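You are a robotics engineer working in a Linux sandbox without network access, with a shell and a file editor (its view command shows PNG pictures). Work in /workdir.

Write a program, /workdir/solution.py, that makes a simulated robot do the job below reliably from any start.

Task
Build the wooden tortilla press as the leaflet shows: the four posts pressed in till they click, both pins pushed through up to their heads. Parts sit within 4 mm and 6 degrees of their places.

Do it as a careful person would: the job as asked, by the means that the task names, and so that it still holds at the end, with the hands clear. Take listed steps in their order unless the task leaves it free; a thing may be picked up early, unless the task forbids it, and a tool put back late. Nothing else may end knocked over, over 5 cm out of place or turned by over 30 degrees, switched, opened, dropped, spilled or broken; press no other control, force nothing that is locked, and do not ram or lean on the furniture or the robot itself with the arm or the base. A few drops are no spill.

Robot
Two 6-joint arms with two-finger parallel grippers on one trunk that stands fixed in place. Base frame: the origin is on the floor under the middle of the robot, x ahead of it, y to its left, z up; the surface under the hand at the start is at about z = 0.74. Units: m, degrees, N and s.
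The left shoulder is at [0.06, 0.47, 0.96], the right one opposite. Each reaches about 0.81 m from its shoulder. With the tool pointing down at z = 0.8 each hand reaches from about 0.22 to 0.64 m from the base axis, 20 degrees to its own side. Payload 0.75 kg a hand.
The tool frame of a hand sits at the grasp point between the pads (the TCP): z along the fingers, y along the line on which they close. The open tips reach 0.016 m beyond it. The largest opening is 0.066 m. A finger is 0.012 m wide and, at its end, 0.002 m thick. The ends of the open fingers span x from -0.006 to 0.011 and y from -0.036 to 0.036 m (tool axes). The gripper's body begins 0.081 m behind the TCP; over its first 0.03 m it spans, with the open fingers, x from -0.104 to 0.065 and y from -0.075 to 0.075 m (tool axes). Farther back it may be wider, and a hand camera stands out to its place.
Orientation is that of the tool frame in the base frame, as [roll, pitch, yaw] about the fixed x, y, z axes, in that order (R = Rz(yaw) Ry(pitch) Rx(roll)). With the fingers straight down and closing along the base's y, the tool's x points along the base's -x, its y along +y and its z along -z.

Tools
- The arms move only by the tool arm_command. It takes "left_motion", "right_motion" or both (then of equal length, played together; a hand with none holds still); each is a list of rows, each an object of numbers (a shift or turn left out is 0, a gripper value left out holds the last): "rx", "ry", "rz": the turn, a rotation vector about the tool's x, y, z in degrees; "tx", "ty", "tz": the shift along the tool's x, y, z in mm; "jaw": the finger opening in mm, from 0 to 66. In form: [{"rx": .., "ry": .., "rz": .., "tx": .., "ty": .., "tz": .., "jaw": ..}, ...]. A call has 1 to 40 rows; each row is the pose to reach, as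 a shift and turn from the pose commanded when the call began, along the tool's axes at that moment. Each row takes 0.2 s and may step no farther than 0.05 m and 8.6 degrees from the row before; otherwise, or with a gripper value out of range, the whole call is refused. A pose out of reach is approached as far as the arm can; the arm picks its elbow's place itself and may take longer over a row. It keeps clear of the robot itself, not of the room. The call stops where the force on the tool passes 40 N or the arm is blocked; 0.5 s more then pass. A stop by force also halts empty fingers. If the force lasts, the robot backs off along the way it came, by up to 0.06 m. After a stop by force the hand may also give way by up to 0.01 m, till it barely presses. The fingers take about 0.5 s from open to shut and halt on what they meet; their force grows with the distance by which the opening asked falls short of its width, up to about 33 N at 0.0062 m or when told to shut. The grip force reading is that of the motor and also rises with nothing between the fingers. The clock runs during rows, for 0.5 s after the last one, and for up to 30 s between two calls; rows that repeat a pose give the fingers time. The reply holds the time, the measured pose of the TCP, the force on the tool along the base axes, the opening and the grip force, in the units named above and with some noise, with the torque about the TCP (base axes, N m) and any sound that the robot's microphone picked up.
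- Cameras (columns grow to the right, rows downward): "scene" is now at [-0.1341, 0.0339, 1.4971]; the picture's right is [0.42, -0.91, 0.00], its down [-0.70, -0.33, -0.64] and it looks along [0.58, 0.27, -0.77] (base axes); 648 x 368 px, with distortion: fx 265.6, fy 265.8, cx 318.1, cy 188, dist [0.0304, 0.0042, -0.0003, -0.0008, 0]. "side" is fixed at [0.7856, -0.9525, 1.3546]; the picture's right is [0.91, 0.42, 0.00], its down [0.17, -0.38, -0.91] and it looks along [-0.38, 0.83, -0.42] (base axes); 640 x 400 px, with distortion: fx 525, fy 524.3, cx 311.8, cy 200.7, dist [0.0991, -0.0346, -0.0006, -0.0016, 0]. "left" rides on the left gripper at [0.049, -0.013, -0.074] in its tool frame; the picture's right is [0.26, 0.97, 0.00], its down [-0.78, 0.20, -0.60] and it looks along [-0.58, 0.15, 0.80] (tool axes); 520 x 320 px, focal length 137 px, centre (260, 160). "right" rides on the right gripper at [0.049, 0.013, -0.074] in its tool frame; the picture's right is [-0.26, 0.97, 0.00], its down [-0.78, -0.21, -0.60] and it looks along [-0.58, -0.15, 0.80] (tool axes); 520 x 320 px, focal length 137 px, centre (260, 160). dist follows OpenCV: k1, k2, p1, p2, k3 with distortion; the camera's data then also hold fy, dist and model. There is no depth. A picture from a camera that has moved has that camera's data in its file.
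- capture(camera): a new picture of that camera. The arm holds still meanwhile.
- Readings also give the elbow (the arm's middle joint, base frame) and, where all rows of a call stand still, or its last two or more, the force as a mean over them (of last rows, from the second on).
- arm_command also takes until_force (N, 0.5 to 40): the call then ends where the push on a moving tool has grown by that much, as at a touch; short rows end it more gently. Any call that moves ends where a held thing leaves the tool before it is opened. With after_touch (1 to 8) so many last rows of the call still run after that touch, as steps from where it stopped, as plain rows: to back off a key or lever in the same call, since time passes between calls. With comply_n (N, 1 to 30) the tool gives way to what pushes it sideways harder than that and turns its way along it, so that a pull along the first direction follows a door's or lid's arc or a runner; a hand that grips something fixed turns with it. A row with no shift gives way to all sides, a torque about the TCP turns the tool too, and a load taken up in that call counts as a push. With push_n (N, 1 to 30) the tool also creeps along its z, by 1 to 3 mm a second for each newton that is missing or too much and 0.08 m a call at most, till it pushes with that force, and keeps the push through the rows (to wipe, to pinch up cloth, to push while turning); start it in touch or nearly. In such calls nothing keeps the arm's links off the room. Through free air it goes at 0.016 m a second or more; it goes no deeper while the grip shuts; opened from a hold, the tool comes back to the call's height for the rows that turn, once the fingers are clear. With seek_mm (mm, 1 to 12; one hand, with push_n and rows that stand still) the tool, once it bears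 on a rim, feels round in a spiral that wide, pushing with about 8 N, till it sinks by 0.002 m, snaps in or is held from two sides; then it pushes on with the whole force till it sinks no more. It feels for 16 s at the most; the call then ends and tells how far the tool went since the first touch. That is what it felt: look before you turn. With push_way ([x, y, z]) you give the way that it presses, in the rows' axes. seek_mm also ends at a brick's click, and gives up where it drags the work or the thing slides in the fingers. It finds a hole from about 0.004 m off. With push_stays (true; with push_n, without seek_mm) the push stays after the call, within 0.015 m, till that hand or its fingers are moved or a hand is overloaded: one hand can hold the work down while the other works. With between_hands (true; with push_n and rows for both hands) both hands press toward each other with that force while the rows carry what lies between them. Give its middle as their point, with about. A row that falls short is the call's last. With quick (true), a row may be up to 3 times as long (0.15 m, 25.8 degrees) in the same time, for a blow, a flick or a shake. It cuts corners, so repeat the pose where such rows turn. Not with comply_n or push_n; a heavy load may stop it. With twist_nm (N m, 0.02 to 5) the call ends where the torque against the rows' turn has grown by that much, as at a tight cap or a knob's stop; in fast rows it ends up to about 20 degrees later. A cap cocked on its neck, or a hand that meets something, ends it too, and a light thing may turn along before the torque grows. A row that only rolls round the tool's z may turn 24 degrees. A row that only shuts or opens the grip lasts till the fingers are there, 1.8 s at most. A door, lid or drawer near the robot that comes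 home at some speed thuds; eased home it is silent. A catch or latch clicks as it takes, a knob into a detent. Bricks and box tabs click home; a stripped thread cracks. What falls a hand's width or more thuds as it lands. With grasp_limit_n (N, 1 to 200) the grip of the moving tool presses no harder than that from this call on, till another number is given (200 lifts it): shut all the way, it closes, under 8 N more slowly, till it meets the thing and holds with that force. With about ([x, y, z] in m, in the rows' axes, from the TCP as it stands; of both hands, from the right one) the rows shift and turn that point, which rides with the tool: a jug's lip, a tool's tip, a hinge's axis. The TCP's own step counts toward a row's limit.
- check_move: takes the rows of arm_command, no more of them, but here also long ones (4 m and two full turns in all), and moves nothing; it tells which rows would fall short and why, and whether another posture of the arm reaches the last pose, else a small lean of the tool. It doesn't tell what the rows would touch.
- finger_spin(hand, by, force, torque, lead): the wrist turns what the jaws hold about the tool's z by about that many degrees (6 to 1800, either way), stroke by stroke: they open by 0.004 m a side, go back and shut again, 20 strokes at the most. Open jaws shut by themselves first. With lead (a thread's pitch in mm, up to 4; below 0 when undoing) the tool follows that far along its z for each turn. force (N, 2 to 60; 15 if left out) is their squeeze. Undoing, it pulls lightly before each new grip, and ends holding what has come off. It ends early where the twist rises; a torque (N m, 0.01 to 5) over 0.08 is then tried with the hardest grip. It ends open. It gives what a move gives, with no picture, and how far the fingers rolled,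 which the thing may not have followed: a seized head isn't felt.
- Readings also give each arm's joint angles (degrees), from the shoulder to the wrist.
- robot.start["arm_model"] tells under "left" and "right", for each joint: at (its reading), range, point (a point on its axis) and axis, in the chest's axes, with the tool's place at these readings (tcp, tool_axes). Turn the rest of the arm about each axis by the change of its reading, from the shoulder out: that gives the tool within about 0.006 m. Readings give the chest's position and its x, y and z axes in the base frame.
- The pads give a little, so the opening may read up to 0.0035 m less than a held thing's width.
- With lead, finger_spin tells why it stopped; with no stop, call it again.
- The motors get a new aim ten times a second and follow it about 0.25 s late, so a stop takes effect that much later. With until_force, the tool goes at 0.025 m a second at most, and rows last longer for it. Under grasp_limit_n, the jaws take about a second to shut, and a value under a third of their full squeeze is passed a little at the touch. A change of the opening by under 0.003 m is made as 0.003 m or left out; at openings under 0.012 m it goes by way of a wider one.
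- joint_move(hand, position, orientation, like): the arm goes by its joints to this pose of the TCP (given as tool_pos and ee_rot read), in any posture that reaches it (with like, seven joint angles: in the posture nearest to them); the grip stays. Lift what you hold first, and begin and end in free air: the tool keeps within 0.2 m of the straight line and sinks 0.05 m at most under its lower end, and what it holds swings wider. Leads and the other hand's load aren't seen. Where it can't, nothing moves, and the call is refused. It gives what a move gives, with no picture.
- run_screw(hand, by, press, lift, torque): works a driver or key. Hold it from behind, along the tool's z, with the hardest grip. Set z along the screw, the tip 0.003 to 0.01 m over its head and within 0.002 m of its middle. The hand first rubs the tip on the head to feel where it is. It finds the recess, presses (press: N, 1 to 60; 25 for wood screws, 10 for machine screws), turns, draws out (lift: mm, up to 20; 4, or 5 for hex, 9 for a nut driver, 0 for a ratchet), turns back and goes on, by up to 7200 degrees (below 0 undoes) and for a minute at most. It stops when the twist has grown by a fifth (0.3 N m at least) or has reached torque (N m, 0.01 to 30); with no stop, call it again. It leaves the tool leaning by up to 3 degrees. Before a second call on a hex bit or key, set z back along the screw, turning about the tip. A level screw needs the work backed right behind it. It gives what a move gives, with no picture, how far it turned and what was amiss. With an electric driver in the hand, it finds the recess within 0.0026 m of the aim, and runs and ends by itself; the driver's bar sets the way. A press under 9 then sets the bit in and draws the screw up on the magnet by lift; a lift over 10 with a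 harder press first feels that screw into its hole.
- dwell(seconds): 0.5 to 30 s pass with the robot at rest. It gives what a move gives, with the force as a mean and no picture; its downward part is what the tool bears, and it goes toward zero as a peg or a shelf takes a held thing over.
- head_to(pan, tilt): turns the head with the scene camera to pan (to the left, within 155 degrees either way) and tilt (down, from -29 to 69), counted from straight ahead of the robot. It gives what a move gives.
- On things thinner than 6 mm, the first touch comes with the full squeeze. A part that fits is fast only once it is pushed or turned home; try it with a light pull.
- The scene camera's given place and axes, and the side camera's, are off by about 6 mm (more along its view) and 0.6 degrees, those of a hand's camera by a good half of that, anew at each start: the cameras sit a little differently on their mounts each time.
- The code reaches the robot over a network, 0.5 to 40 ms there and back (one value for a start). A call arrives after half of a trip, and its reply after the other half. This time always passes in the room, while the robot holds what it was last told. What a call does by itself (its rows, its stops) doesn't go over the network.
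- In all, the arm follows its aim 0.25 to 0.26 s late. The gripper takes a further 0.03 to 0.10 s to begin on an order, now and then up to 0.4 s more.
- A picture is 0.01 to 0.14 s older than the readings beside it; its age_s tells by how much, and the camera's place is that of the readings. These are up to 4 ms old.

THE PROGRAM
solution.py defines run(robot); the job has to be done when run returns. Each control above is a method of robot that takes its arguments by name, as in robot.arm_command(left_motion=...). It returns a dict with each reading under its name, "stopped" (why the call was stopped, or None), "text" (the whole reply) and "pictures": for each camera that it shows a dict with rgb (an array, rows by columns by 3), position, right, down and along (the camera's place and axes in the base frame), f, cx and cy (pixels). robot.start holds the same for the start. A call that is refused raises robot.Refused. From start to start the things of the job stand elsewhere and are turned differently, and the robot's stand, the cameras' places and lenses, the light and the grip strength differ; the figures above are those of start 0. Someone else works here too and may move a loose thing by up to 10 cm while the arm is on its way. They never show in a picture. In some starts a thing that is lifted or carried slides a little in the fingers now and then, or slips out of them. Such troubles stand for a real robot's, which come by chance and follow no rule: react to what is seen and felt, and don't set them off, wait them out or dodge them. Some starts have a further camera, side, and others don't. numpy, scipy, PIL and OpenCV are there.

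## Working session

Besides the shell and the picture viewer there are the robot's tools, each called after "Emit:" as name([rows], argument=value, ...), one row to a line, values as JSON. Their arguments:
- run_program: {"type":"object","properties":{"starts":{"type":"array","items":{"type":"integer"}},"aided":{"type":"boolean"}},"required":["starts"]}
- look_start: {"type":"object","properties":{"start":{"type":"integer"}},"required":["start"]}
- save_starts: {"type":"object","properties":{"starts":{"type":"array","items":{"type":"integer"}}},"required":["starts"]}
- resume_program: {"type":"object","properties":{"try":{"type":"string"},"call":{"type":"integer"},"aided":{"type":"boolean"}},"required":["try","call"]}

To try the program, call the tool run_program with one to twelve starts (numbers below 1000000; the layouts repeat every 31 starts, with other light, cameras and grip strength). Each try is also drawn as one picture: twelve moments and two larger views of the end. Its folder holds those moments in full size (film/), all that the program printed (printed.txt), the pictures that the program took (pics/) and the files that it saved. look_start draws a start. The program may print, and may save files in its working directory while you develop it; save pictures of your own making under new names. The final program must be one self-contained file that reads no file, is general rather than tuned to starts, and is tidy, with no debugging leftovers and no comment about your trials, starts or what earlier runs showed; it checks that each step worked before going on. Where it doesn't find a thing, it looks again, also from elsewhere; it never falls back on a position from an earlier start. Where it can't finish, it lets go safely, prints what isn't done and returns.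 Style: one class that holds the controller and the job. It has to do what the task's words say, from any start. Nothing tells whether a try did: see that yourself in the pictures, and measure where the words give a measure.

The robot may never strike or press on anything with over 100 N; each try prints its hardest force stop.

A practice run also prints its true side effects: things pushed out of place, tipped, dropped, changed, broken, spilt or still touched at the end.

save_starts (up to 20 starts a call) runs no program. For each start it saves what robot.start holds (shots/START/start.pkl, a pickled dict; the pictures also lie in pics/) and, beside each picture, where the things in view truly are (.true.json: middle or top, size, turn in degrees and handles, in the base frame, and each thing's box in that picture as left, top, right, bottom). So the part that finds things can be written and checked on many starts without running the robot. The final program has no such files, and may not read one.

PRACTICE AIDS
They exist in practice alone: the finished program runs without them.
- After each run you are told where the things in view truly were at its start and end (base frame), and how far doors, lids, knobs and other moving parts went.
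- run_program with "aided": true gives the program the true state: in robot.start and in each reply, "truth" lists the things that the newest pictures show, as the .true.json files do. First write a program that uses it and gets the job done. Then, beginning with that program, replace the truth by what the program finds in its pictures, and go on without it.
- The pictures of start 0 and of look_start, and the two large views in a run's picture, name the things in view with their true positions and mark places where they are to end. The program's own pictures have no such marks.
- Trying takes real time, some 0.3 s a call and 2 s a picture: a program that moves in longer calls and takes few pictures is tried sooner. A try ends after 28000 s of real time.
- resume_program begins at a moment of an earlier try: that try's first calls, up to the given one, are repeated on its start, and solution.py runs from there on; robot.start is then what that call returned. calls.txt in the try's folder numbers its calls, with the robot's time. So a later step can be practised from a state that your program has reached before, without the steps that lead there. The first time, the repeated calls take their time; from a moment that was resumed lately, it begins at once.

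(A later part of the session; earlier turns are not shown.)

Emit:
run_program(starts=[93,94,98,99,101,103,109,111,112,114,115,116], aided=true)

```text
start 93: the program ran to its end; ended at 913 s after 644 calls; force stops 0; side effects: none; picture: runs/036_start93/film.png
truly, at the start (base frame, m): press base middle [0.358, 0.222, 0.751], turned 93.0 degrees; top plate middle [0.314, 0.518, 0.763], turned -85.0 degrees; pressure block middle [0.628, -0.161, 0.757], turned 95.0 degrees; press lever middle [0.594, 0.592, 0.752], turned -154.0 degrees; steel pin middle [0.256, -0.053, 0.764], turned -90.0 degrees; steel pin middle [0.255, -0.125, 0.764], turned -90.0 degrees; short post middle [0.466, 0.045, 0.747], turned 132.0 degrees; short post middle [0.358, -0.144, 0.747], turned -112.0 degrees; tall post middle [0.527, 0.063, 0.747], turned -158.0 degrees; tall post middle [0.402, 0.036, 0.747], turned -48.0 degrees; pin rest middle [0.26, -0.089, 0.752], turned -90.0 degrees; slotted board middle [0.47, -0.09, 0.75], turned -90.0 degrees; leaflet middle [0.717, 0.184, 0.873], turned -87.0 degrees
truly, at the end (base frame, m): press base middle [0.351, 0.223, 0.751], turned 93.0 degrees; top plate middle [0.352, 0.208, 0.785], turned 93.0 degrees; pressure block middle [0.351, 0.223, 0.813], turned -88.0 degrees; press lever middle [0.352, 0.214, 0.841], turned 93.0 degrees; steel pin middle [0.356, 0.121, 0.792], turned -87.0 degrees; steel pin middle [0.346, 0.324, 0.841], turned 93.0 degrees; short post middle [0.332, 0.12, 0.777], turned 93.0 degrees; short post middle [0.379, 0.122, 0.777], turned -87.0 degrees; tall post middle [0.323, 0.323, 0.802], turned 93.0 degrees; tall post middle [0.37, 0.325, 0.802], turned 93.0 degrees
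Setback at the red post 1: tall post not where expected.
Setback at the pin of the plate: the pin has slipped.
Setback at the pin of the plate: the pin has slipped.
Setback at the pressure block: the block is upside down.
Setback at the lever: the lever has slipped.
The tortilla press is built.

start 94: the program ran to its end; ended at 932 s after 715 calls; force stops 0; side effects: none; picture: runs/036_start94/film.png
truly, at the start (base frame, m): press base middle [0.5, 0.086, 0.751], turned -96.0 degrees; top plate middle [0.364, 0.383, 0.763], turned -78.0 degrees; pressure block middle [0.621, -0.255, 0.757], turned 95.0 degrees; press lever middle [0.612, 0.391, 0.752], turned 92.0 degrees; steel pin middle [0.362, -0.132, 0.764], turned -88.0 degrees; steel pin middle [0.364, -0.203, 0.764], turned -88.0 degrees; short post middle [0.312, -0.296, 0.747], turned -105.0 degrees; short post middle [0.314, 0.153, 0.747], turned -91.0 degrees; tall post middle [0.407, -0.339, 0.747], turned -29.0 degrees; tall post middle [0.609, -0.363, 0.747], turned -90.0 degrees; pin rest middle [0.368, -0.167, 0.752], turned -88.0 degrees; slotted board middle [0.52, -0.19, 0.75], turned -90.0 degrees; leaflet middle [0.748, 0.058, 0.873], turned -92.0 degrees
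truly, at the end (base frame, m): press base middle [0.494, 0.09, 0.751], turned -97.0 degrees; top plate middle [0.497, 0.105, 0.785], turned -97.0 degrees; pressure block middle [0.495, 0.09, 0.813], turned -97.0 degrees; press lever middle [0.495, 0.099, 0.841], turned -96.0 degrees; steel pin middle [0.506, 0.191, 0.792], turned -97.0 degrees; steel pin middle [0.482, -0.01, 0.842], turned -97.0 degrees; short post middle [0.483, 0.194, 0.777], turned 83.0 degrees; short post middle [0.53, 0.188, 0.777], turned -97.0 degrees; tall post middle [0.459, -0.008, 0.802], turned -97.0 degrees; tall post middle [0.506, -0.013, 0.802], turned -97.0 degrees
Setback at the pressure block: the block has slipped.
Setback at the pressure block: the block is upside down.
Setback at the pressure block: the pressure block has not stayed in its place.
Setback at the pressure block: block not where expected.
Setback at the pressure block: block not where expected.
Setback at the pressure block: the pressure block is already in its host.
Setback at the pressure block: the block is upside down.
Setback at the pressure block: the pressure block has not stayed in its place.
Setback at the lever: the lever has slipped.
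Setback at the pin of the lever: the pin has slipped.
Setback at the pin of the lever: the pin has slipped.
The tortilla press is built.

start 98: the program ran to its end; ended at 884 s after 622 calls; force stops 0; side effects: none; picture: runs/036_start98/film.png
truly, at the start (base frame, m): press base middle [0.361, 0.236, 0.751], turned -100.0 degrees; top plate middle [0.289, 0.522, 0.763], turned -88.0 degrees; pressure block middle [0.449, -0.254, 0.757], turned 12.0 degrees; press lever middle [0.562, 0.519, 0.752], turned -125.0 degrees; steel pin middle [0.287, -0.04, 0.764], turned -95.0 degrees; steel pin middle [0.281, -0.112, 0.764], turned -95.0 degrees; short post middle [0.237, -0.189, 0.747], turned -86.0 degrees; short post middle [0.536, -0.237, 0.747], turned 158.0 degrees; tall post middle [0.567, -0.004, 0.747], turned 173.0 degrees; tall post middle [0.503, 0.05, 0.747], turned -68.0 degrees; pin rest middle [0.289, -0.076, 0.752], turned -95.0 degrees; slotted board middle [0.47, -0.09, 0.75], turned -90.0 degrees; leaflet middle [0.724, 0.161, 0.873], turned -93.0 degrees
truly, at the end (base frame, m): press base middle [0.362, 0.235, 0.751], turned -100.0 degrees; top plate middle [0.364, 0.25, 0.785], turned -100.0 degrees; pressure block middle [0.361, 0.235, 0.813], turned -101.0 degrees; press lever middle [0.363, 0.244, 0.841], turned -100.0 degrees; steel pin middle [0.379, 0.335, 0.793], turned -100.0 degrees; steel pin middle [0.343, 0.135, 0.842], turned 80.0 degrees; short post middle [0.357, 0.339, 0.777], turned 79.0 degrees; short post middle [0.403, 0.33, 0.777], turned -100.0 degrees; tall post middle [0.367, 0.131, 0.802], turned 80.0 degrees; tall post middle [0.32, 0.139, 0.802], turned 79.0 degrees
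Setback at the pin of the plate: the pin has slipped.
Setback at the pin of the plate: the pin has slipped.
Setback at the pressure block: the block has slipped.
Setback at the pressure block: the block is upside down.
Setback at the lever: the lever has slipped.
The tortilla press is built.

start 99: the program ran to its end; ended at 942 s after 672 calls; force stops 0; side effects: none; picture: runs/036_start99/film.png
truly, at the start (base frame, m): press base middle [0.446, 0.179, 0.751], turned 90.0 degrees; top plate middle [0.368, 0.468, 0.763], turned -107.0 degrees; pressure block middle [0.583, 0.038, 0.757], turned -91.0 degrees; press lever middle [0.631, 0.412, 0.752], turned -146.0 degrees; steel pin middle [0.282, -0.064, 0.764], turned -86.0 degrees; steel pin middle [0.287, -0.136, 0.764], turned -86.0 degrees; short post middle [0.28, 0.171, 0.747], turned 26.0 degrees; short post middle [0.616, -0.112, 0.747], turned 175.0 degrees; tall post middle [0.614, 0.145, 0.747], turned 171.0 degrees; tall post middle [0.38, -0.228, 0.747], turned 162.0 degrees; pin rest middle [0.29, -0.1, 0.752], turned -86.0 degrees; slotted board middle [0.52, -0.14, 0.75], turned -90.0 degrees
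truly, at the end (base frame, m): press base middle [0.429, 0.184, 0.751], turned 96.0 degrees; top plate middle [0.431, 0.169, 0.785], turned 95.0 degrees; pressure block middle [0.43, 0.184, 0.813], turned 96.0 degrees; press lever middle [0.43, 0.175, 0.841], turned 96.0 degrees; steel pin middle [0.419, 0.285, 0.841], turned 96.0 degrees; steel pin middle [0.44, 0.083, 0.792], turned 96.0 degrees; short post middle [0.462, 0.085, 0.777], turned -85.0 degrees; short post middle [0.416, 0.081, 0.777], turned -84.0 degrees; tall post middle [0.396, 0.283, 0.802], turned -84.0 degrees; tall post middle [0.442, 0.287, 0.802], turned 96.0 degrees
Setback at the top plate: the plate has slipped.
Setback at the pin of the plate: the pin has slipped.
Setback at the pin of the plate: the pin has slipped.
Setback at the pin of the plate: pin not where expected.
Setback at the pressure block: the block has slipped.
Setback at the pressure block: the block is upside down.
Setback at the lever: the lever has slipped.
Setback at the lever: stopped in row 1 (left hand): the held thing left the tool; the commanded pose is now the measured one.
Setback at the lever: the lever has slipped.
The tortilla press is built.

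start 101: the program ran to its end; ended at 915 s after 639 calls; force stops 0; side effects: none; picture: runs/036_start101/film.png
truly, at the start (base frame, m): press base middle [0.364, 0.187, 0.751], turned -109.0 degrees; top plate middle [0.311, 0.512, 0.763], turned -94.0 degrees; pressure block middle [0.388, -0.159, 0.757], turned -84.0 degrees; press lever middle [0.595, 0.476, 0.752], turned 139.0 degrees; steel pin middle [0.299, -0.026, 0.764], turned -119.0 degrees; steel pin middle [0.264, -0.088, 0.764], turned -119.0 degrees; short post middle [0.325, -0.248, 0.747], turned -143.0 degrees; short post middle [0.537, 0.104, 0.747], turned -179.0 degrees; tall post middle [0.555, 0.265, 0.747], turned 127.0 degrees; tall post middle [0.611, -0.111, 0.747], turned 94.0 degrees; pin rest middle [0.286, -0.059, 0.752], turned -119.0 degrees; slotted board middle [0.485, -0.123, 0.75], turned -97.0 degrees; leaflet middle [0.739, 0.146, 0.873], turned -84.0 degrees
truly, at the end (base frame, m): press base middle [0.366, 0.187, 0.751], turned -109.0 degrees; top plate middle [0.371, 0.201, 0.785], turned -109.0 degrees; pressure block middle [0.366, 0.186, 0.813], turned 71.0 degrees; press lever middle [0.369, 0.195, 0.841], turned -109.0 degrees; steel pin middle [0.399, 0.282, 0.793], turned -109.0 degrees; steel pin middle [0.333, 0.091, 0.842], turned -109.0 degrees; short post middle [0.377, 0.29, 0.777], turned 71.0 degrees; short post middle [0.421, 0.275, 0.777], turned -109.0 degrees; tall post middle [0.355, 0.083, 0.802], turned 71.0 degrees; tall post middle [0.311, 0.098, 0.802], turned -109.0 degrees
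Setback at the pressure block: the block has slipped.
Setback at the pressure block: the block is upside down.
Setback at the lever: the lever has slipped.
Setback at the pin of the lever: the pin has slipped.
Setback at the pin of the lever: pin not where expected.
Setback at the pin of the lever: the grip on the pin is 0 mm wide.
Setback at the pin of the lever: the pin has slipped.
The tortilla press is built.

start 103: the program ran to its end; ended at 834 s after 575 calls; force stops 0; side effects: none; picture: runs/036_start103/film.png
truly, at the start (base frame, m): press base middle [0.437, 0.165, 0.751], turned 5.0 degrees; top plate middle [0.427, 0.447, 0.763], turned -91.0 degrees; pressure block middle [0.559, 0.027, 0.757], turned 174.0 degrees; press lever middle [0.642, 0.44, 0.752], turned 115.0 degrees; steel pin middle [0.272, -0.173, 0.764], turned -87.0 degrees; steel pin middle [0.276, -0.245, 0.764], turned -87.0 degrees; short post middle [0.439, -0.048, 0.747], turned -48.0 degrees; short post middle [0.241, 0.057, 0.747], turned -58.0 degrees; tall post middle [0.346, -0.052, 0.747], turned -146.0 degrees; tall post middle [0.445, -0.004, 0.747], turned 116.0 degrees; pin rest middle [0.279, -0.209, 0.752], turned -87.0 degrees; slotted board middle [0.47, -0.19, 0.75], turned -90.0 degrees; leaflet middle [0.734, 0.072, 0.873], turned -86.0 degrees
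truly, at the end (base frame, m): press base middle [0.436, 0.167, 0.751], turned 5.0 degrees; top plate middle [0.421, 0.166, 0.785], turned 5.0 degrees; pressure block middle [0.437, 0.168, 0.813], turned 5.0 degrees; press lever middle [0.427, 0.166, 0.841], turned 5.0 degrees; steel pin middle [0.335, 0.159, 0.792], turned 5.0 degrees; steel pin middle [0.537, 0.175, 0.841], turned -175.0 degrees; short post middle [0.333, 0.182, 0.777], turned 5.0 degrees; short post middle [0.337, 0.135, 0.777], turned -175.0 degrees; tall post middle [0.539, 0.152, 0.802], turned 5.0 degrees; tall post middle [0.535, 0.199, 0.802], turned -175.0 degrees
Setback at the green post 1: short post not where expected.
Setback at the pin of the plate: the pin has slipped.
Setback at the pressure block: the block has slipped.
Setback at the lever: the lever has slipped.
Setback at the pin of the lever: the pin has slipped.
The tortilla press is built.

start 109: the program ran to its end; ended at 1989 s after 1234 calls; force stops 0; side effects: woodpress pin0 on the floor; picture: runs/036_start109/film.png
truly, at the start (base frame, m): press base middle [0.379, 0.094, 0.751], turned -93.0 degrees; top plate middle [0.292, 0.378, 0.763], turned -91.0 degrees; pressure block middle [0.582, -0.27, 0.757], turned -64.0 degrees; press lever middle [0.604, 0.415, 0.752], turned 165.0 degrees; steel pin middle [0.266, -0.138, 0.764], turned -62.0 degrees; steel pin middle [0.3, -0.201, 0.764], turned -62.0 degrees; short post middle [0.391, -0.139, 0.747], turned 1.0 degrees; short post middle [0.526, 0.109, 0.747], turned 167.0 degrees; tall post middle [0.576, -0.105, 0.747], turned 177.0 degrees; tall post middle [0.285, -0.38, 0.747], turned 174.0 degrees; pin rest middle [0.287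, -0.167, 0.752], turned -62.0 degrees; slotted board middle [0.47, -0.19, 0.75], turned -90.0 degrees; leaflet middle [0.729, 0.032, 0.873], turned -85.0 degrees
truly, at the end (base frame, m): press base middle [0.379, 0.094, 0.751], turned -93.0 degrees; top plate middle [0.381, 0.109, 0.785], turned -93.0 degrees; pressure block middle [0.582, -0.27, 0.757], turned -64.0 degrees; press lever middle [0.604, 0.415, 0.752], turned 165.0 degrees; steel pin middle [0.491, 0.275, 0.007], turned -67.0 degrees; steel pin middle [0.3, -0.201, 0.764], turned -62.0 degrees; short post middle [0.361, 0.196, 0.777], turned 87.0 degrees; short post middle [0.408, 0.194, 0.777], turned -92.0 degrees; tall post middle [0.398, -0.009, 0.802], turned -93.0 degrees; tall post middle [0.351, -0.007, 0.802], turned 87.0 degrees
Setback at the pin of the plate: the pin has slipped.
Setback at the pin of the plate: the pin is nowhere to be seen.
Setback at the pin of the plate: the pin is nowhere to be seen.
Setback at the pin of the plate: the pin is nowhere to be seen.
Setback at the pin of the plate: the pin is nowhere to be seen.
Setback at the pin of the plate: the pin is nowhere to be seen.
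Setback at the pin of the plate: the pin is nowhere to be seen.
Setback at the pin of the plate: the pin is nowhere to be seen.
Setback at the pin of the plate: the pin is nowhere to be seen.
Setback at the pin of the plate: the pin is nowhere to be seen.
Setback at the pin of the plate: the pin is nowhere to be seen.
Setback at the pin of the plate: the pin is nowhere to be seen.
Setback at the pin of the plate: the pin is nowhere to be seen.
Setback at the pin of the plate: the pin is nowhere to be seen.
Not done: pin of the plate, pressure block, lever, pin of the lever.

start 111: the program ran to its end; ended at 2282 s after 1370 calls; force stops 0; side effects: woodpress pin1 on the floor; picture: runs/036_start111/film.png
truly, at the start (base frame, m): press base middle [0.534, 0.204, 0.751], turned 164.0 degrees; top plate middle [0.405, 0.53, 0.763], turned -78.0 degrees; pressure block middle [0.612, -0.278, 0.755], turned -69.0 degrees; press lever middle [0.612, 0.528, 0.752], turned 69.0 degrees; steel pin middle [0.364, 0.011, 0.764], turned -100.0 degrees; steel pin middle [0.351, -0.06, 0.764], turned -100.0 degrees; short post middle [0.335, 0.309, 0.747], turned -93.0 degrees; short post middle [0.492, -0.017, 0.747], turned -177.0 degrees; tall post middle [0.404, -0.16, 0.747], turned 105.0 degrees; tall post middle [0.519, -0.254, 0.747], turned 67.0 degrees; pin rest middle [0.362, -0.025, 0.752], turned -100.0 degrees; slotted board middle [0.57, -0.09, 0.75], turned -90.0 degrees
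truly, at the end (base frame, m): press base middle [0.533, 0.204, 0.751], turned 164.0 degrees; top plate middle [0.547, 0.201, 0.785], turned 164.0 degrees; pressure block middle [0.532, 0.205, 0.813], turned -16.0 degrees; press lever middle [0.541, 0.202, 0.841], turned 164.0 degrees; steel pin middle [0.63, 0.176, 0.793], turned -16.0 degrees; steel pin middle [0.506, -0.396, 0.007], turned 52.0 degrees; short post middle [0.624, 0.153, 0.777], turned 164.0 degrees; short post middle [0.637, 0.198, 0.777], turned -16.0 degrees; tall post middle [0.429, 0.21, 0.802], turned 163.0 degrees; tall post middle [0.442, 0.255, 0.802], turned 163.0 degrees
Setback at the pin of the plate: the pin has slipped.
Setback at the lever: the lever has slipped.
Setback at the pin of the lever: the pin has slipped.
Setback at the pin of the lever: the pin is nowhere to be seen.
Setback at the pin of the lever: the pin is nowhere to be seen.
Setback at the pin of the lever: the pin is nowhere to be seen.
Setback at the pin of the lever: the pin is nowhere to be seen.
Setback at the pin of the lever: the pin is nowhere to be seen.
Setback at the pin of the lever: the pin is nowhere to be seen.
Setback at the pin of the lever: the pin is nowhere to be seen.
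Setback at the pin of the lever: the pin is nowhere to be seen.
Setback at the pin of the lever: the pin is nowhere to be seen.
Setback at the pin of the lever: the pin is nowhere to be seen.
Setback at the pin of the lever: the pin is nowhere to be seen.
Setback at the pin of the lever: the pin is nowhere to be seen.
Setback at the pin of the lever: the pin is nowhere to be seen.
Not done: pin of the lever.

start 112: the program ran to its end; ended at 934 s after 655 calls; force stops 0; side effects: none; picture: runs/036_start112/film.png
truly, at the start (base frame, m): press base middle [0.347, 0.329, 0.751], turned 65.0 degrees; top plate middle [0.38, 0.63, 0.763], turned -119.0 degrees; pressure block middle [0.6, 0.052, 0.757], turned 57.0 degrees; press lever middle [0.562, 0.549, 0.752], turned -87.0 degrees; steel pin middle [0.285, 0.06, 0.764], turned -89.0 degrees; steel pin middle [0.287, -0.012, 0.764], turned -89.0 degrees; short post middle [0.356, -0.087, 0.747], turned -74.0 degrees; short post middle [0.552, 0.356, 0.747], turned -169.0 degrees; tall post middle [0.286, 0.135, 0.747], turned 90.0 degrees; tall post middle [0.25, -0.071, 0.747], turned 28.0 degrees; pin rest middle [0.291, 0.024, 0.752], turned -89.0 degrees; slotted board middle [0.47, 0.01, 0.75], turned -90.0 degrees; leaflet middle [0.721, 0.378, 0.873], turned -85.0 degrees
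truly, at the end (base frame, m): press base middle [0.345, 0.33, 0.751], turned 65.0 degrees; top plate middle [0.338, 0.316, 0.785], turned 64.0 degrees; pressure block middle [0.345, 0.33, 0.813], turned -116.0 degrees; press lever middle [0.34, 0.322, 0.841], turned 65.0 degrees; steel pin middle [0.388, 0.422, 0.842], turned 64.0 degrees; steel pin middle [0.301, 0.238, 0.792], turned 64.0 degrees; short post middle [0.322, 0.228, 0.777], turned -116.0 degrees; short post middle [0.28, 0.248, 0.777], turned 65.0 degrees; tall post middle [0.367, 0.432, 0.802], turned -115.0 degrees; tall post middle [0.409, 0.412, 0.802], turned -115.0 degrees
Setback at the top plate: the plate has slipped.
Setback at the pin of the plate: pin not where expected.
Setback at the pin of the plate: the pin has slipped.
Setback at the pressure block: the block is upside down.
Setback at the pressure block: the block is upside down.
Setback at the pressure block: the block is upside down.
The tortilla press is built.

start 114: the program ran to its end; ended at 2297 s after 1466 calls; force stops 0; side effects: woodpress pin1 on the floor; picture: runs/036_start114/film.png
truly, at the start (base frame, m): press base middle [0.44, 0.2, 0.751], turned -90.0 degrees; top plate middle [0.403, 0.487, 0.763], turned 77.0 degrees; pressure block middle [0.575, -0.185, 0.759], turned -9.0 degrees; press lever middle [0.584, 0.292, 0.752], turned 80.0 degrees; steel pin middle [0.283, -0.051, 0.764], turned -87.0 degrees; steel pin middle [0.287, -0.122, 0.764], turned -87.0 degrees; short post middle [0.312, 0.276, 0.747], turned -80.0 degrees; short post middle [0.604, -0.006, 0.747], turned -117.0 degrees; tall post middle [0.604, 0.093, 0.747], turned -5.0 degrees; tall post middle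 [0.615, -0.08, 0.747], turned -9.0 degrees; pin rest middle [0.29, -0.086, 0.752], turned -87.0 degrees; slotted board middle [0.487, -0.071, 0.75], turned -89.0 degrees; leaflet middle [0.778, 0.146, 0.873], turned -90.0 degrees
truly, at the end (base frame, m): press base middle [0.442, 0.2, 0.751], turned -91.0 degrees; top plate middle [0.441, 0.216, 0.785], turned -91.0 degrees; pressure block middle [0.441, 0.2, 0.813], turned 89.0 degrees; press lever middle [0.441, 0.209, 0.841], turned -91.0 degrees; steel pin middle [0.443, 0.301, 0.792], turned -91.0 degrees; steel pin middle [0.331, -0.018, 0.007], turned -49.0 degrees; short post middle [0.419, 0.302, 0.777], turned -90.0 degrees; short post middle [0.466, 0.301, 0.777], turned 89.0 degrees; tall post middle [0.464, 0.098, 0.802], turned -91.0 degrees; tall post middle [0.417, 0.099, 0.802], turned -91.0 degrees
Setback at the top plate: the plate has slipped.
Setback at the pin of the plate: the pin has slipped.
Setback at the pressure block: the block has slipped.
Setback at the pressure block: the block is upside down.
Setback at the lever: the lever has slipped.
Setback at the pin of the lever: the pin has slipped.
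Setback at the pin of the lever: the pin is nowhere to be seen.
Setback at the pin of the lever: no way to handle the pin.
Setback at the pin of the lever: the pin is nowhere to be seen.
Setback at the pin of the lever: the pin is nowhere to be seen.
Setback at the pin of the lever: the pin is nowhere to be seen.
Setback at the pin of the lever: the pin is nowhere to be seen.
Setback at the pin of the lever: the pin is nowhere to be seen.
Setback at the pin of the lever: the pin is nowhere to be seen.
Setback at the pin of the lever: the pin is nowhere to be seen.
Setback at the pin of the lever: the pin is nowhere to be seen.
Setback at the pin of the lever: the pin is nowhere to be seen.
Setback at the pin of the lever: the pin is nowhere to be seen.
Setback at the pin of the lever: the pin is nowhere to be seen.
Not done: pin of the lever.

start 115: the program ran to its end; ended at 954 s after 698 calls; force stops 0; side effects: none; picture: runs/036_start115/film.png
truly, at the start (base frame, m): press base middle [0.51, 0.171, 0.751], turned 90.0 degrees; top plate middle [0.379, 0.488, 0.763], turned -164.0 degrees; pressure block middle [0.547, -0.26, 0.757], turned 170.0 degrees; press lever middle [0.662, 0.582, 0.752], turned -108.0 degrees; steel pin middle [0.323, -0.038, 0.764], turned -79.0 degrees; steel pin middle [0.337, -0.109, 0.764], turned -79.0 degrees; short post middle [0.55, 0.356, 0.747], turned -138.0 degrees; short post middle [0.325, 0.099, 0.747], turned -33.0 degrees; tall post middle [0.416, -0.158, 0.747], turned -177.0 degrees; tall post middle [0.683, -0.175, 0.747], turned 155.0 degrees; pin rest middle [0.335, -0.073, 0.752], turned -79.0 degrees; slotted board middle [0.52, -0.09, 0.75], turned -90.0 degrees; leaflet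 middle [0.748, 0.18, 0.873], turned -94.0 degrees
truly, at the end (base frame, m): press base middle [0.507, 0.172, 0.751], turned 91.0 degrees; top plate middle [0.507, 0.156, 0.785], turned 91.0 degrees; pressure block middle [0.507, 0.172, 0.813], turned 91.0 degrees; press lever middle [0.506, 0.163, 0.841], turned 91.0 degrees; steel pin middle [0.509, 0.071, 0.793], turned 91.0 degrees; steel pin middle [0.504, 0.274, 0.841], turned 91.0 degrees; short post middle [0.485, 0.07, 0.777], turned 92.0 degrees; short post middle [0.532, 0.071, 0.777], turned -88.0 degrees; tall post middle [0.528, 0.274, 0.802], turned 92.0 degrees; tall post middle [0.481, 0.273, 0.802], turned 91.0 degrees
Setback at the top plate: the plate has slipped.
Setback at the pin of the plate: the pin has slipped.
Setback at the pressure block: the block has slipped.
Setback at the lever: the lever has slipped.
Setback at the lever: the lever has slipped.
Setback at the lever: the lever has slipped.
Setback at the pin of the lever: the pin has slipped.
The tortilla press is built.

start 116: the program ran to its end; ended at 888 s after 656 calls; force stops 0; side effects: none; picture: runs/036_start116/film.png
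truly, at the start (base frame, m): press base middle [0.412, 0.182, 0.751], turned -93.0 degrees; top plate middle [0.344, 0.45, 0.763], turned -83.0 degrees; pressure block middle [0.387, -0.329, 0.757], turned -152.0 degrees; press lever middle [0.597, 0.468, 0.752], turned 89.0 degrees; steel pin middle [0.317, -0.079, 0.764], turned -92.0 degrees; steel pin middle [0.315, -0.15, 0.764], turned -92.0 degrees; short post middle [0.381, -0.23, 0.747], turned 83.0 degrees; short post middle [0.594, 0.061, 0.747], turned -116.0 degrees; tall post middle [0.461, -0.008, 0.747], turned -88.0 degrees; tall post middle [0.662, -0.256, 0.747], turned -72.0 degrees; pin rest middle [0.321, -0.115, 0.752], turned -92.0 degrees; slotted board middle [0.52, -0.14, 0.75], turned -90.0 degrees; leaflet middle [0.776, 0.17, 0.873], turned -97.0 degrees
truly, at the end (base frame, m): press base middle [0.414, 0.181, 0.751], turned -93.0 degrees; top plate middle [0.415, 0.197, 0.785], turned -93.0 degrees; pressure block middle [0.414, 0.182, 0.813], turned -93.0 degrees; press lever middle [0.414, 0.19, 0.841], turned -92.0 degrees; steel pin middle [0.418, 0.283, 0.793], turned -93.0 degrees; steel pin middle [0.409, 0.08, 0.842], turned -93.0 degrees; short post middle [0.395, 0.284, 0.777], turned 87.0 degrees; short post middle [0.442, 0.281, 0.777], turned -93.0 degrees; tall post middle [0.432, 0.079, 0.802], turned -93.0 degrees; tall post middle [0.385, 0.081, 0.802], turned 87.0 degrees
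Setback at the pin of the plate: the pin has slipped.
Setback at the pin of the plate: the pin has slipped.
Setback at the pin of the plate: pin not where expected.
Setback at the pin of the plate: no room to grip the pin.
Setback at the pressure block: the block has slipped.
Setback at the pressure block: the block is upside down.
Setback at the lever: the lever has slipped.
Setback at the lever: lever not where expected.
The tortilla press is built.
```

```bash
cd /workdir; for s in 94 112 93 98; do echo == $s; sed -n '/ATTEMPT pressure block/,/ATTEMPT lever/p' runs/036_start$s/log.txt | grep -E "INJECT|SETBACK|detect block|pick |hand_over|set_down|appraised|approach|regrip|drag" | cut -c1-190; done
```

```text
== 94
331   453 pick block right
348   484 INJECT drop block [ 368.8 -111.9  859.8] z [-0.9 -0.1 -0.4]
350   486 SETBACK the block has slipped @ carry_out > insert > fetch > pick_up > pick > command > order
357   495   detect block 0.88 [366.4 -72.9 759.5] [4mm 1d]
357   495      cpu plan_drag 3.1
357   495 pick block right
367   513 hand_over right block 
383   537 approach left pressure block
398   555 appraised pressure block False off [-0.1 -0.3 45.1] rot [-178.6    0.3   -0.2] mid est [-0.2  0.4 62.1] true [-0.1  1.  51. ] yaw -1 tilt 0 base [0.499, 0.086] -96.0
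398   555 SETBACK the block is upside down @ carry_out > appraise > appraise > examine > study > study
404   559 appraised pressure block False off [-0.2 -0.5 45.3] rot [-178.4    0.3   -0.2] mid est [-0.2  0.3 62.4] true [-0.1  1.  51. ] yaw -1 tilt 0 base [0.499, 0.086] -96.0
404   559 SETBACK the pressure block has not stayed in its place @ carry_out > appraise > appraise
410   564   detect block 0.71 [501.3  84.  829.1] [16mm 42d]
410   564 pick block left
412   567 SETBACK block not where expected @ carry_out > insert > fetch > pick_up > pick > pick > take > watch > doubt_about
418   572   detect block 0.82 [503.1  87.4 825.9] [13mm 19d]
418   572 pick block left
424   579 SETBACK block not where expected @ carry_out > insert > fetch > pick_up > pick > pick > take > watch > doubt_about
431   586   detect block 0.60 [499.   78.2 828.4] [17mm 21d]
433   590   detect block 0.85 [504.6  87.7 818.9] [8mm 5d]
433   590 SETBACK the pressure block is already in its host @ carry_out > insert > fetch > pick_up
439   597 appraised pressure block False off [-1.3 -0.4  4.8] rot [-4.  -2.8  0.2] mid est [-2.3  1.  55.6] true [-0.1  1.  51. ] yaw -1 tilt 0 base [0.499, 0.086] -96.0
439   597 regrip pressure block block
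443   600 SETBACK the block is upside down @ carry_out > regrip > take > watch > look > study > study
450   606 appraised pressure block False off [-0.2  1.2 46.7] rot [177.5  -0.5  -2.4] mid est [-0.7  0.7 63.8] true [-0.1  1.  51. ] yaw -1 tilt 0 base [0.499, 0.086] -96.0
450   606 SETBACK the pressure block has not stayed in its place @ carry_out > appraise > appraise
456   611   detect block 0.68 [502.7  85.3 824.5] [12mm 179d]
456   611      cpu plan_drag 3.3
456   611 pick block left
466   625 INJECT misjudged block
466   625 hand_over left block 
481   644 hand_over right block 
496   668 approach left pressure block
509   683 appraised pressure block True off [-0.5  0.8 -0.8] rot [0.7 0.4 0.1] mid est [-0.5  0.6 49.9] true [-0.1  1.  51. ] yaw 0 tilt 0 base [0.494, 0.09] -97.0
== 112
406   601 drag block right clutch from [601.   48.3 756. ] by [-12.2  15.9   0. ] whole [-12.2 215.9   0. ] cost 8.3
420   626   dragged to [588.8  65.  756.1]
423   634   detect block 0.95 [582.3  78.3 753.7] [5mm 2d]
423   634      cpu plan_drag 3.2
423   634 pick block left
434   648 hand_over left block 
448   666 SETBACK the block is upside down @ carry_out > insert > fetch > hand_over > look > study > study
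452   670 set_down right
461   688   detect block 0.87 [ 339.6 -138.2  755.5] 
461   688 pick block right
472   703 hand_over right block 
490   730 approach left pressure block
493   737 SETBACK the block is upside down @ carry_out > insert > approach > observe > observe > check > look > study > study
496   740 set_down left
503   749   detect block 0.92 [509.1 219.7 756.1] [3mm 2d]
503   749 pick block left
516   766 INJECT misjudged block
516   766 hand_over left block 
518   769 SETBACK the block is upside down @ carry_out > insert > fetch > hand_over > check > look > study > study
521   772 set_down left
528   784   detect block 0.93 [542.8 219.5 755.8] [4mm 1d]
528   784 pick block left
538   798 approach left pressure block
553   816 appraised pressure block True off [-0.2  0.2 -0.8] rot [ 0.6  0.6 -0.3] mid est [ 0.4 -0.8 49.9] true [ 0.9  0.4 51. ] yaw 0 tilt 0 base [0.346, 0.329] 64.0
== 93
424   616      cpu plan_drag 4.2
424   616 drag block right clutch from [ 626.9 -160.8  756.5] by [-45.9 110.9   0. ] whole [-66.6 188.1   0. ] cost 8.4
438   646   dragged to [581.3 -52.7 756.5]
440   649   detect block 0.96 [574.9 -51.8 753.3] [1mm 3d]
440   649      cpu plan_drag 3.8
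440   649 pick block right
454   668 INJECT misjudged block
454   668 hand_over right block 
457   678 SETBACK the block is upside down @ carry_out > insert > fetch > hand_over > check > look > study > study
461   682 set_down right
470   702   detect block 0.96 [339.7  53.1 753. ] [2mm 1d]
470   702 pick block right
483   722 hand_over right block 
499   744 approach left pressure block
513   759 appraised pressure block True off [-0.3 -0.7 -1. ] rot [-0.2  0.5 -0.3] mid est [ 0.5 -0.3 49.5] true [ 1. -0. 51.] yaw 0 tilt 0 base [0.353, 0.222] 92.0
== 98
388   552 pick block right
403   579 INJECT drop block [464.6 -25.2 837. ] z [-0.7 -0.5 -0.5]
405   581 SETBACK the block has slipped @ carry_out > insert > fetch > pick_up > pick > command > order
411   589   detect block 0.89 [457.6 -96.1 774.4] [5mm 2d]
413   593   detect block 0.87 [459.7 -95.8 773.5] [7mm 2d]
413   593 pick block right
426   609 INJECT misjudged block
426   609 hand_over right block 
431   622 SETBACK the block is upside down @ carry_out > insert > fetch > hand_over > check > look > study > study
434   625 set_down right
443   645   detect block 0.83 [300.9  56.9 753.1] [5mm 1d]
443   645 pick block right
457   666 hand_over right block 
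476   696 approach left pressure block
491   716 appraised pressure block True off [ 0.3 -0.4 -1.1] rot [ 0.1  0.1 -0.3] mid est [ 0.6  0.7 49.6] true [-1.  -0.2 51. ] yaw 0 tilt 0 base [0.361, 0.235] -101.0
```

```bash
cd /workdir && grep -H "INJECT drop pin" runs/036_*/log.txt | cut -c6-100; for s in 109 111 114; do echo == $s; grep -A40 "INJECT drop pin" runs/036_start$s/log.txt | tail -41 | grep -E "INJECT|!!|detect|SETBACK" | cut -c1-150 | head -10; grep "!!.*thud" runs/036_start$s/log.txt | cut -c1-80; done
```

```text
036_start101/log.txt:508   737 INJECT drop pin [261.9 -91.4 803.5]
036_start103/log.txt:292   463 INJECT drop pin [327.5 -29.7 802.9]
036_start103/log.txt:473   705 INJECT drop pin [ 281.7 -245.1  808.8]
036_start109/log.txt:292   424 INJECT drop pin [302.8  -5.4 906.9]
036_start111/log.txt:285   430 INJECT drop pin [380.6  21.6 861.9]
036_start111/log.txt:456   632 INJECT drop pin [345.7 -57.8 861.9]
036_start112/log.txt:338   518 INJECT drop pin [327.5  95.7 831.9]
036_start114/log.txt:404   590 INJECT drop pin [288.2 -52.1 788.7]
036_start114/log.txt:620   871 INJECT drop pin [ 244.7  -14.2 1106.6]
036_start115/log.txt:306   436 INJECT drop pin [393.3 -13.8 861.3]
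036_start115/log.txt:577   798 INJECT drop pin [ 344.  -107.4  798. ]
036_start116/log.txt:284   392 INJECT drop pin [365.9   8.7 917.6]
036_start116/log.txt:306   416 INJECT drop pin [ 316.4 -155.6  898.8]
036_start93/log.txt:318   475 INJECT drop pin [272.1 -33.4 855.3]
036_start93/log.txt:342   513 INJECT drop pin [341.6 -46.5 855.8]
036_start94/log.txt:620   812 INJECT drop pin [387.1  -1.1 842.5]
036_start98/log.txt:294   432 INJECT drop pin [290.1 -37.9 858.9]
036_start98/log.txt:313   462 INJECT drop pin [ 286.1 -108.   791.4]
036_start99/log.txt:333   499 INJECT drop pin [365.8 -38.4 869.9]
036_start99/log.txt:357   533 INJECT drop pin [ 327.5 -118.8  865.1]
== 109
292   424 INJECT drop pin [302.8  -5.4 906.9]
293   425    !! arm_command None ['heard: thud']
294   426    !! arm_command None ['heard: thud']
294   426 SETBACK the pin has slipped @ carry_out > insert > approach > travel > travel_to > follow > play > command > command > order
301   437   detect pin 0.00  
303   440   detect pin 0.00  
305   442   detect pin 0.00  
308   448   detect pin 0.00  
310   453   detect pin 0.00  
312   455   detect pin 0.00  
293   425    !! arm_command None ['heard: thud']
294   426    !! arm_command None ['heard: thud']
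== 111
456   632 INJECT drop pin [345.7 -57.8 861.9]
457   633    !! arm_command None ['heard: thud']
458   634    !! arm_command None ['heard: thud']
458   634 SETBACK the pin has slipped @ carry_out > insert > approach > travel > travel_to > follow > play > command > command > order
459   634    !! arm_command None ['heard: thud']
465   645   detect pin 0.00  
467   647   detect pin 0.00  
469   649   detect pin 0.00  
472   656   detect pin 0.00  
474   660   detect pin 0.00  
457   633    !! arm_command None ['heard: thud']
458   634    !! arm_command None ['heard: thud']
459   634    !! arm_command None ['heard: thud']
== 114
620   871 INJECT drop pin [ 244.7  -14.2 1106.6]
621   872    !! arm_command None ['heard: thud, thud']
622   873    !! arm_command None ['heard: thud']
622   873 SETBACK the pin has slipped @ carry_out > insert > approach > travel > travel_to > follow > play > command > command > order
629   883   detect pin 0.00  
631   885   detect pin 0.00  
633   887   detect pin 0.00  
636   893   detect pin 0.00  
638   897   detect pin 0.00  
641   905   detect pin 0.00  
621   872    !! arm_command None ['heard: thud, thud']
622   873    !! arm_command None ['heard: thud']
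```

```bash
cd /workdir && ls && grep -n "upside" src/*.py
```

```text
dev
keep
mk
mkdev
pics
py
runs
shots
solution.py
src
start0
tmp
src/cc_detect.py:129:def upside_down(picture, camera, scene):
src/d_sense.py:226:            if thing.seen and upside_down(picture, self.pose(camera), self.scene(thing)):
src/d_sense.py:228:                raise Setback("the block is upside down")
src/e_find.py:49:        share = result.share / (1 + upside_down(view.picture, view.camera, [(shape.model, pose)] + scene[1:]))
```

```bash
cd /workdir && cat tmp/tw.py tmp/fl.py && sed -n '/def upside_down/,/^    def /p' src/cc_detect.py
```

```text
from dev.view import *
from multiprocessing import Pool
TW=shift(0,0,.011)@turn(X,180)@shift(0,0,-.011)
def pale(picture,camera,scene):
    pose,eye=scene[0][1],camera[:3,3]
    side=unit(apply(inverse(pose),eye[None])[0]-0.011*Z)[2]
    x,y=combinations(range(-27,28,2),range(-12,13,2))
    points=apply(pose,np.c_[x,y,0*x+22*(side>0)]*MM);pixels=project(picture,apply(inverse(camera),points))
    shows=in_frame(picture,pixels)&(cast(scene,eye,unit(points-eye)).thing==0)
    u,v=pixels[shows].round().astype(int).T;hue=features(picture['rgb'][v,u].astype(float))[:,2]
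    mid=((np.abs(x)<13)&(np.abs(y)<3))[shows]
    face=unit(eye-points.mean(0))@pose[:3,2]
    return face,mid.sum(),shows.sum(),np.median(hue[mid])/np.percentile(hue,80) if mid.any() else np.nan
def one(a):
    run,n=a
    try: b,p,foc=at(run,n)
    except Exception as e: return None
    t=b.first('block')
    if not among(t,foc): return None
    b.study(p,foc)
    if not t.seen: return None
    s=pale(p,b.pose(p['camera']),b.scene(t))
    tr=truth_at(run,n);e=[truth_error(b,t,tr,b.pose(t)@k) for k in(np.eye(4),TW)]
    return run,n,is_held(t),t.seen,np.array(s),e
if __name__=='__main__':
    jobs=[(r,n) for r in sys.argv[1:] for n,s in runlog(r)['snaps'].items() if s[1]]
    R=[r for r in Pool(2).map(one,jobs) if r];pickle.dump(R,open('tmp/tw.pkl','wb'))
    pr=lambda r:print(r[0],r[1],r[2],'%.2f'%r[3],r[4].round(2).tolist(),np.array(r[5]).round().ravel())
    A=sorted([r for r in R if r[4][0]>.3 and r[4][1]>5],key=lambda r:r[4][3]);print('top',len(A));[pr(r) for r in A[:12]]
    A=sorted([r for r in R if r[4][0]<-.3 and r[4][1]>5],key=lambda r:-r[4][3]);print('bottom',len(A));[pr(r) for r in A[:8]]
from dev.view import *
ims=[];labs=[]
for a in sys.argv[1:]:
    run,n=a.split(':');b,p,foc=at(run,int(n));t=b.first('block');near=b.middle(t)
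    if not is_held(t) and not foc:
        b.study(p);sh=b.detect(p,t,near)
    else: b.study(p,foc);sh=t.seen
    ims.append(overlay(b,p,[t],3,(110,90)));labs.append('%s %.2f [%.0f %.0f]'%(a[4:],sh,*truth_error(b,t,truth_at(run,int(n)))))
mont(ims,4,labels=labs)
def upside_down(picture, camera, scene):
    """Whether the scene's first thing is the block, and has its pale tenon on the other face than its pose says."""
    (model, pose), eye = scene[0], camera[:3, 3]
    sight = apply(inverse(pose), eye[None])[0] - 11 * MM * Z
    if model is not SHAPES["block"].model or norm(sight) > 0.3 or abs(unit(sight)[2]) < 0.45:
        return False
    x, y = combinations(range(-27, 28, 2), range(-12, 13, 2))
    points = apply(pose, np.c_[x, y, np.full(len(x), 22 * (sight[2] > 0))] * MM)
    pixels = project(picture, apply(inverse(camera), points))
    shows = in_frame(picture, pixels) & (cast(scene, eye, unit(points - eye)).thing == 0)
    tenon = ((np.abs(x) < 13) & (np.abs(y) < 3))[shows]
    if tenon.sum() < 18:
        return False
    hues = features(picture["rgb"][tuple(pixels[shows, ::-1].round().astype(int).T)].astype(float))[:, 2]
    yellowness = np.median(hues[tenon]) / max(np.percentile(hues, 80), 0.1)
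    return yellowness < 0.68 if sight[2] > 0 else yellowness > 0.88


def suggest(view, shape, maps, level, allowed, count):
    """The likeliest poses in which the shape lies about, unlike each other. The function level gives the height of
    what lies under places, and allowed tells where it may be."""
    random, eye = np.random.default_rng(0), view.camera[:3, 3]

    def lying(ways, places):
```

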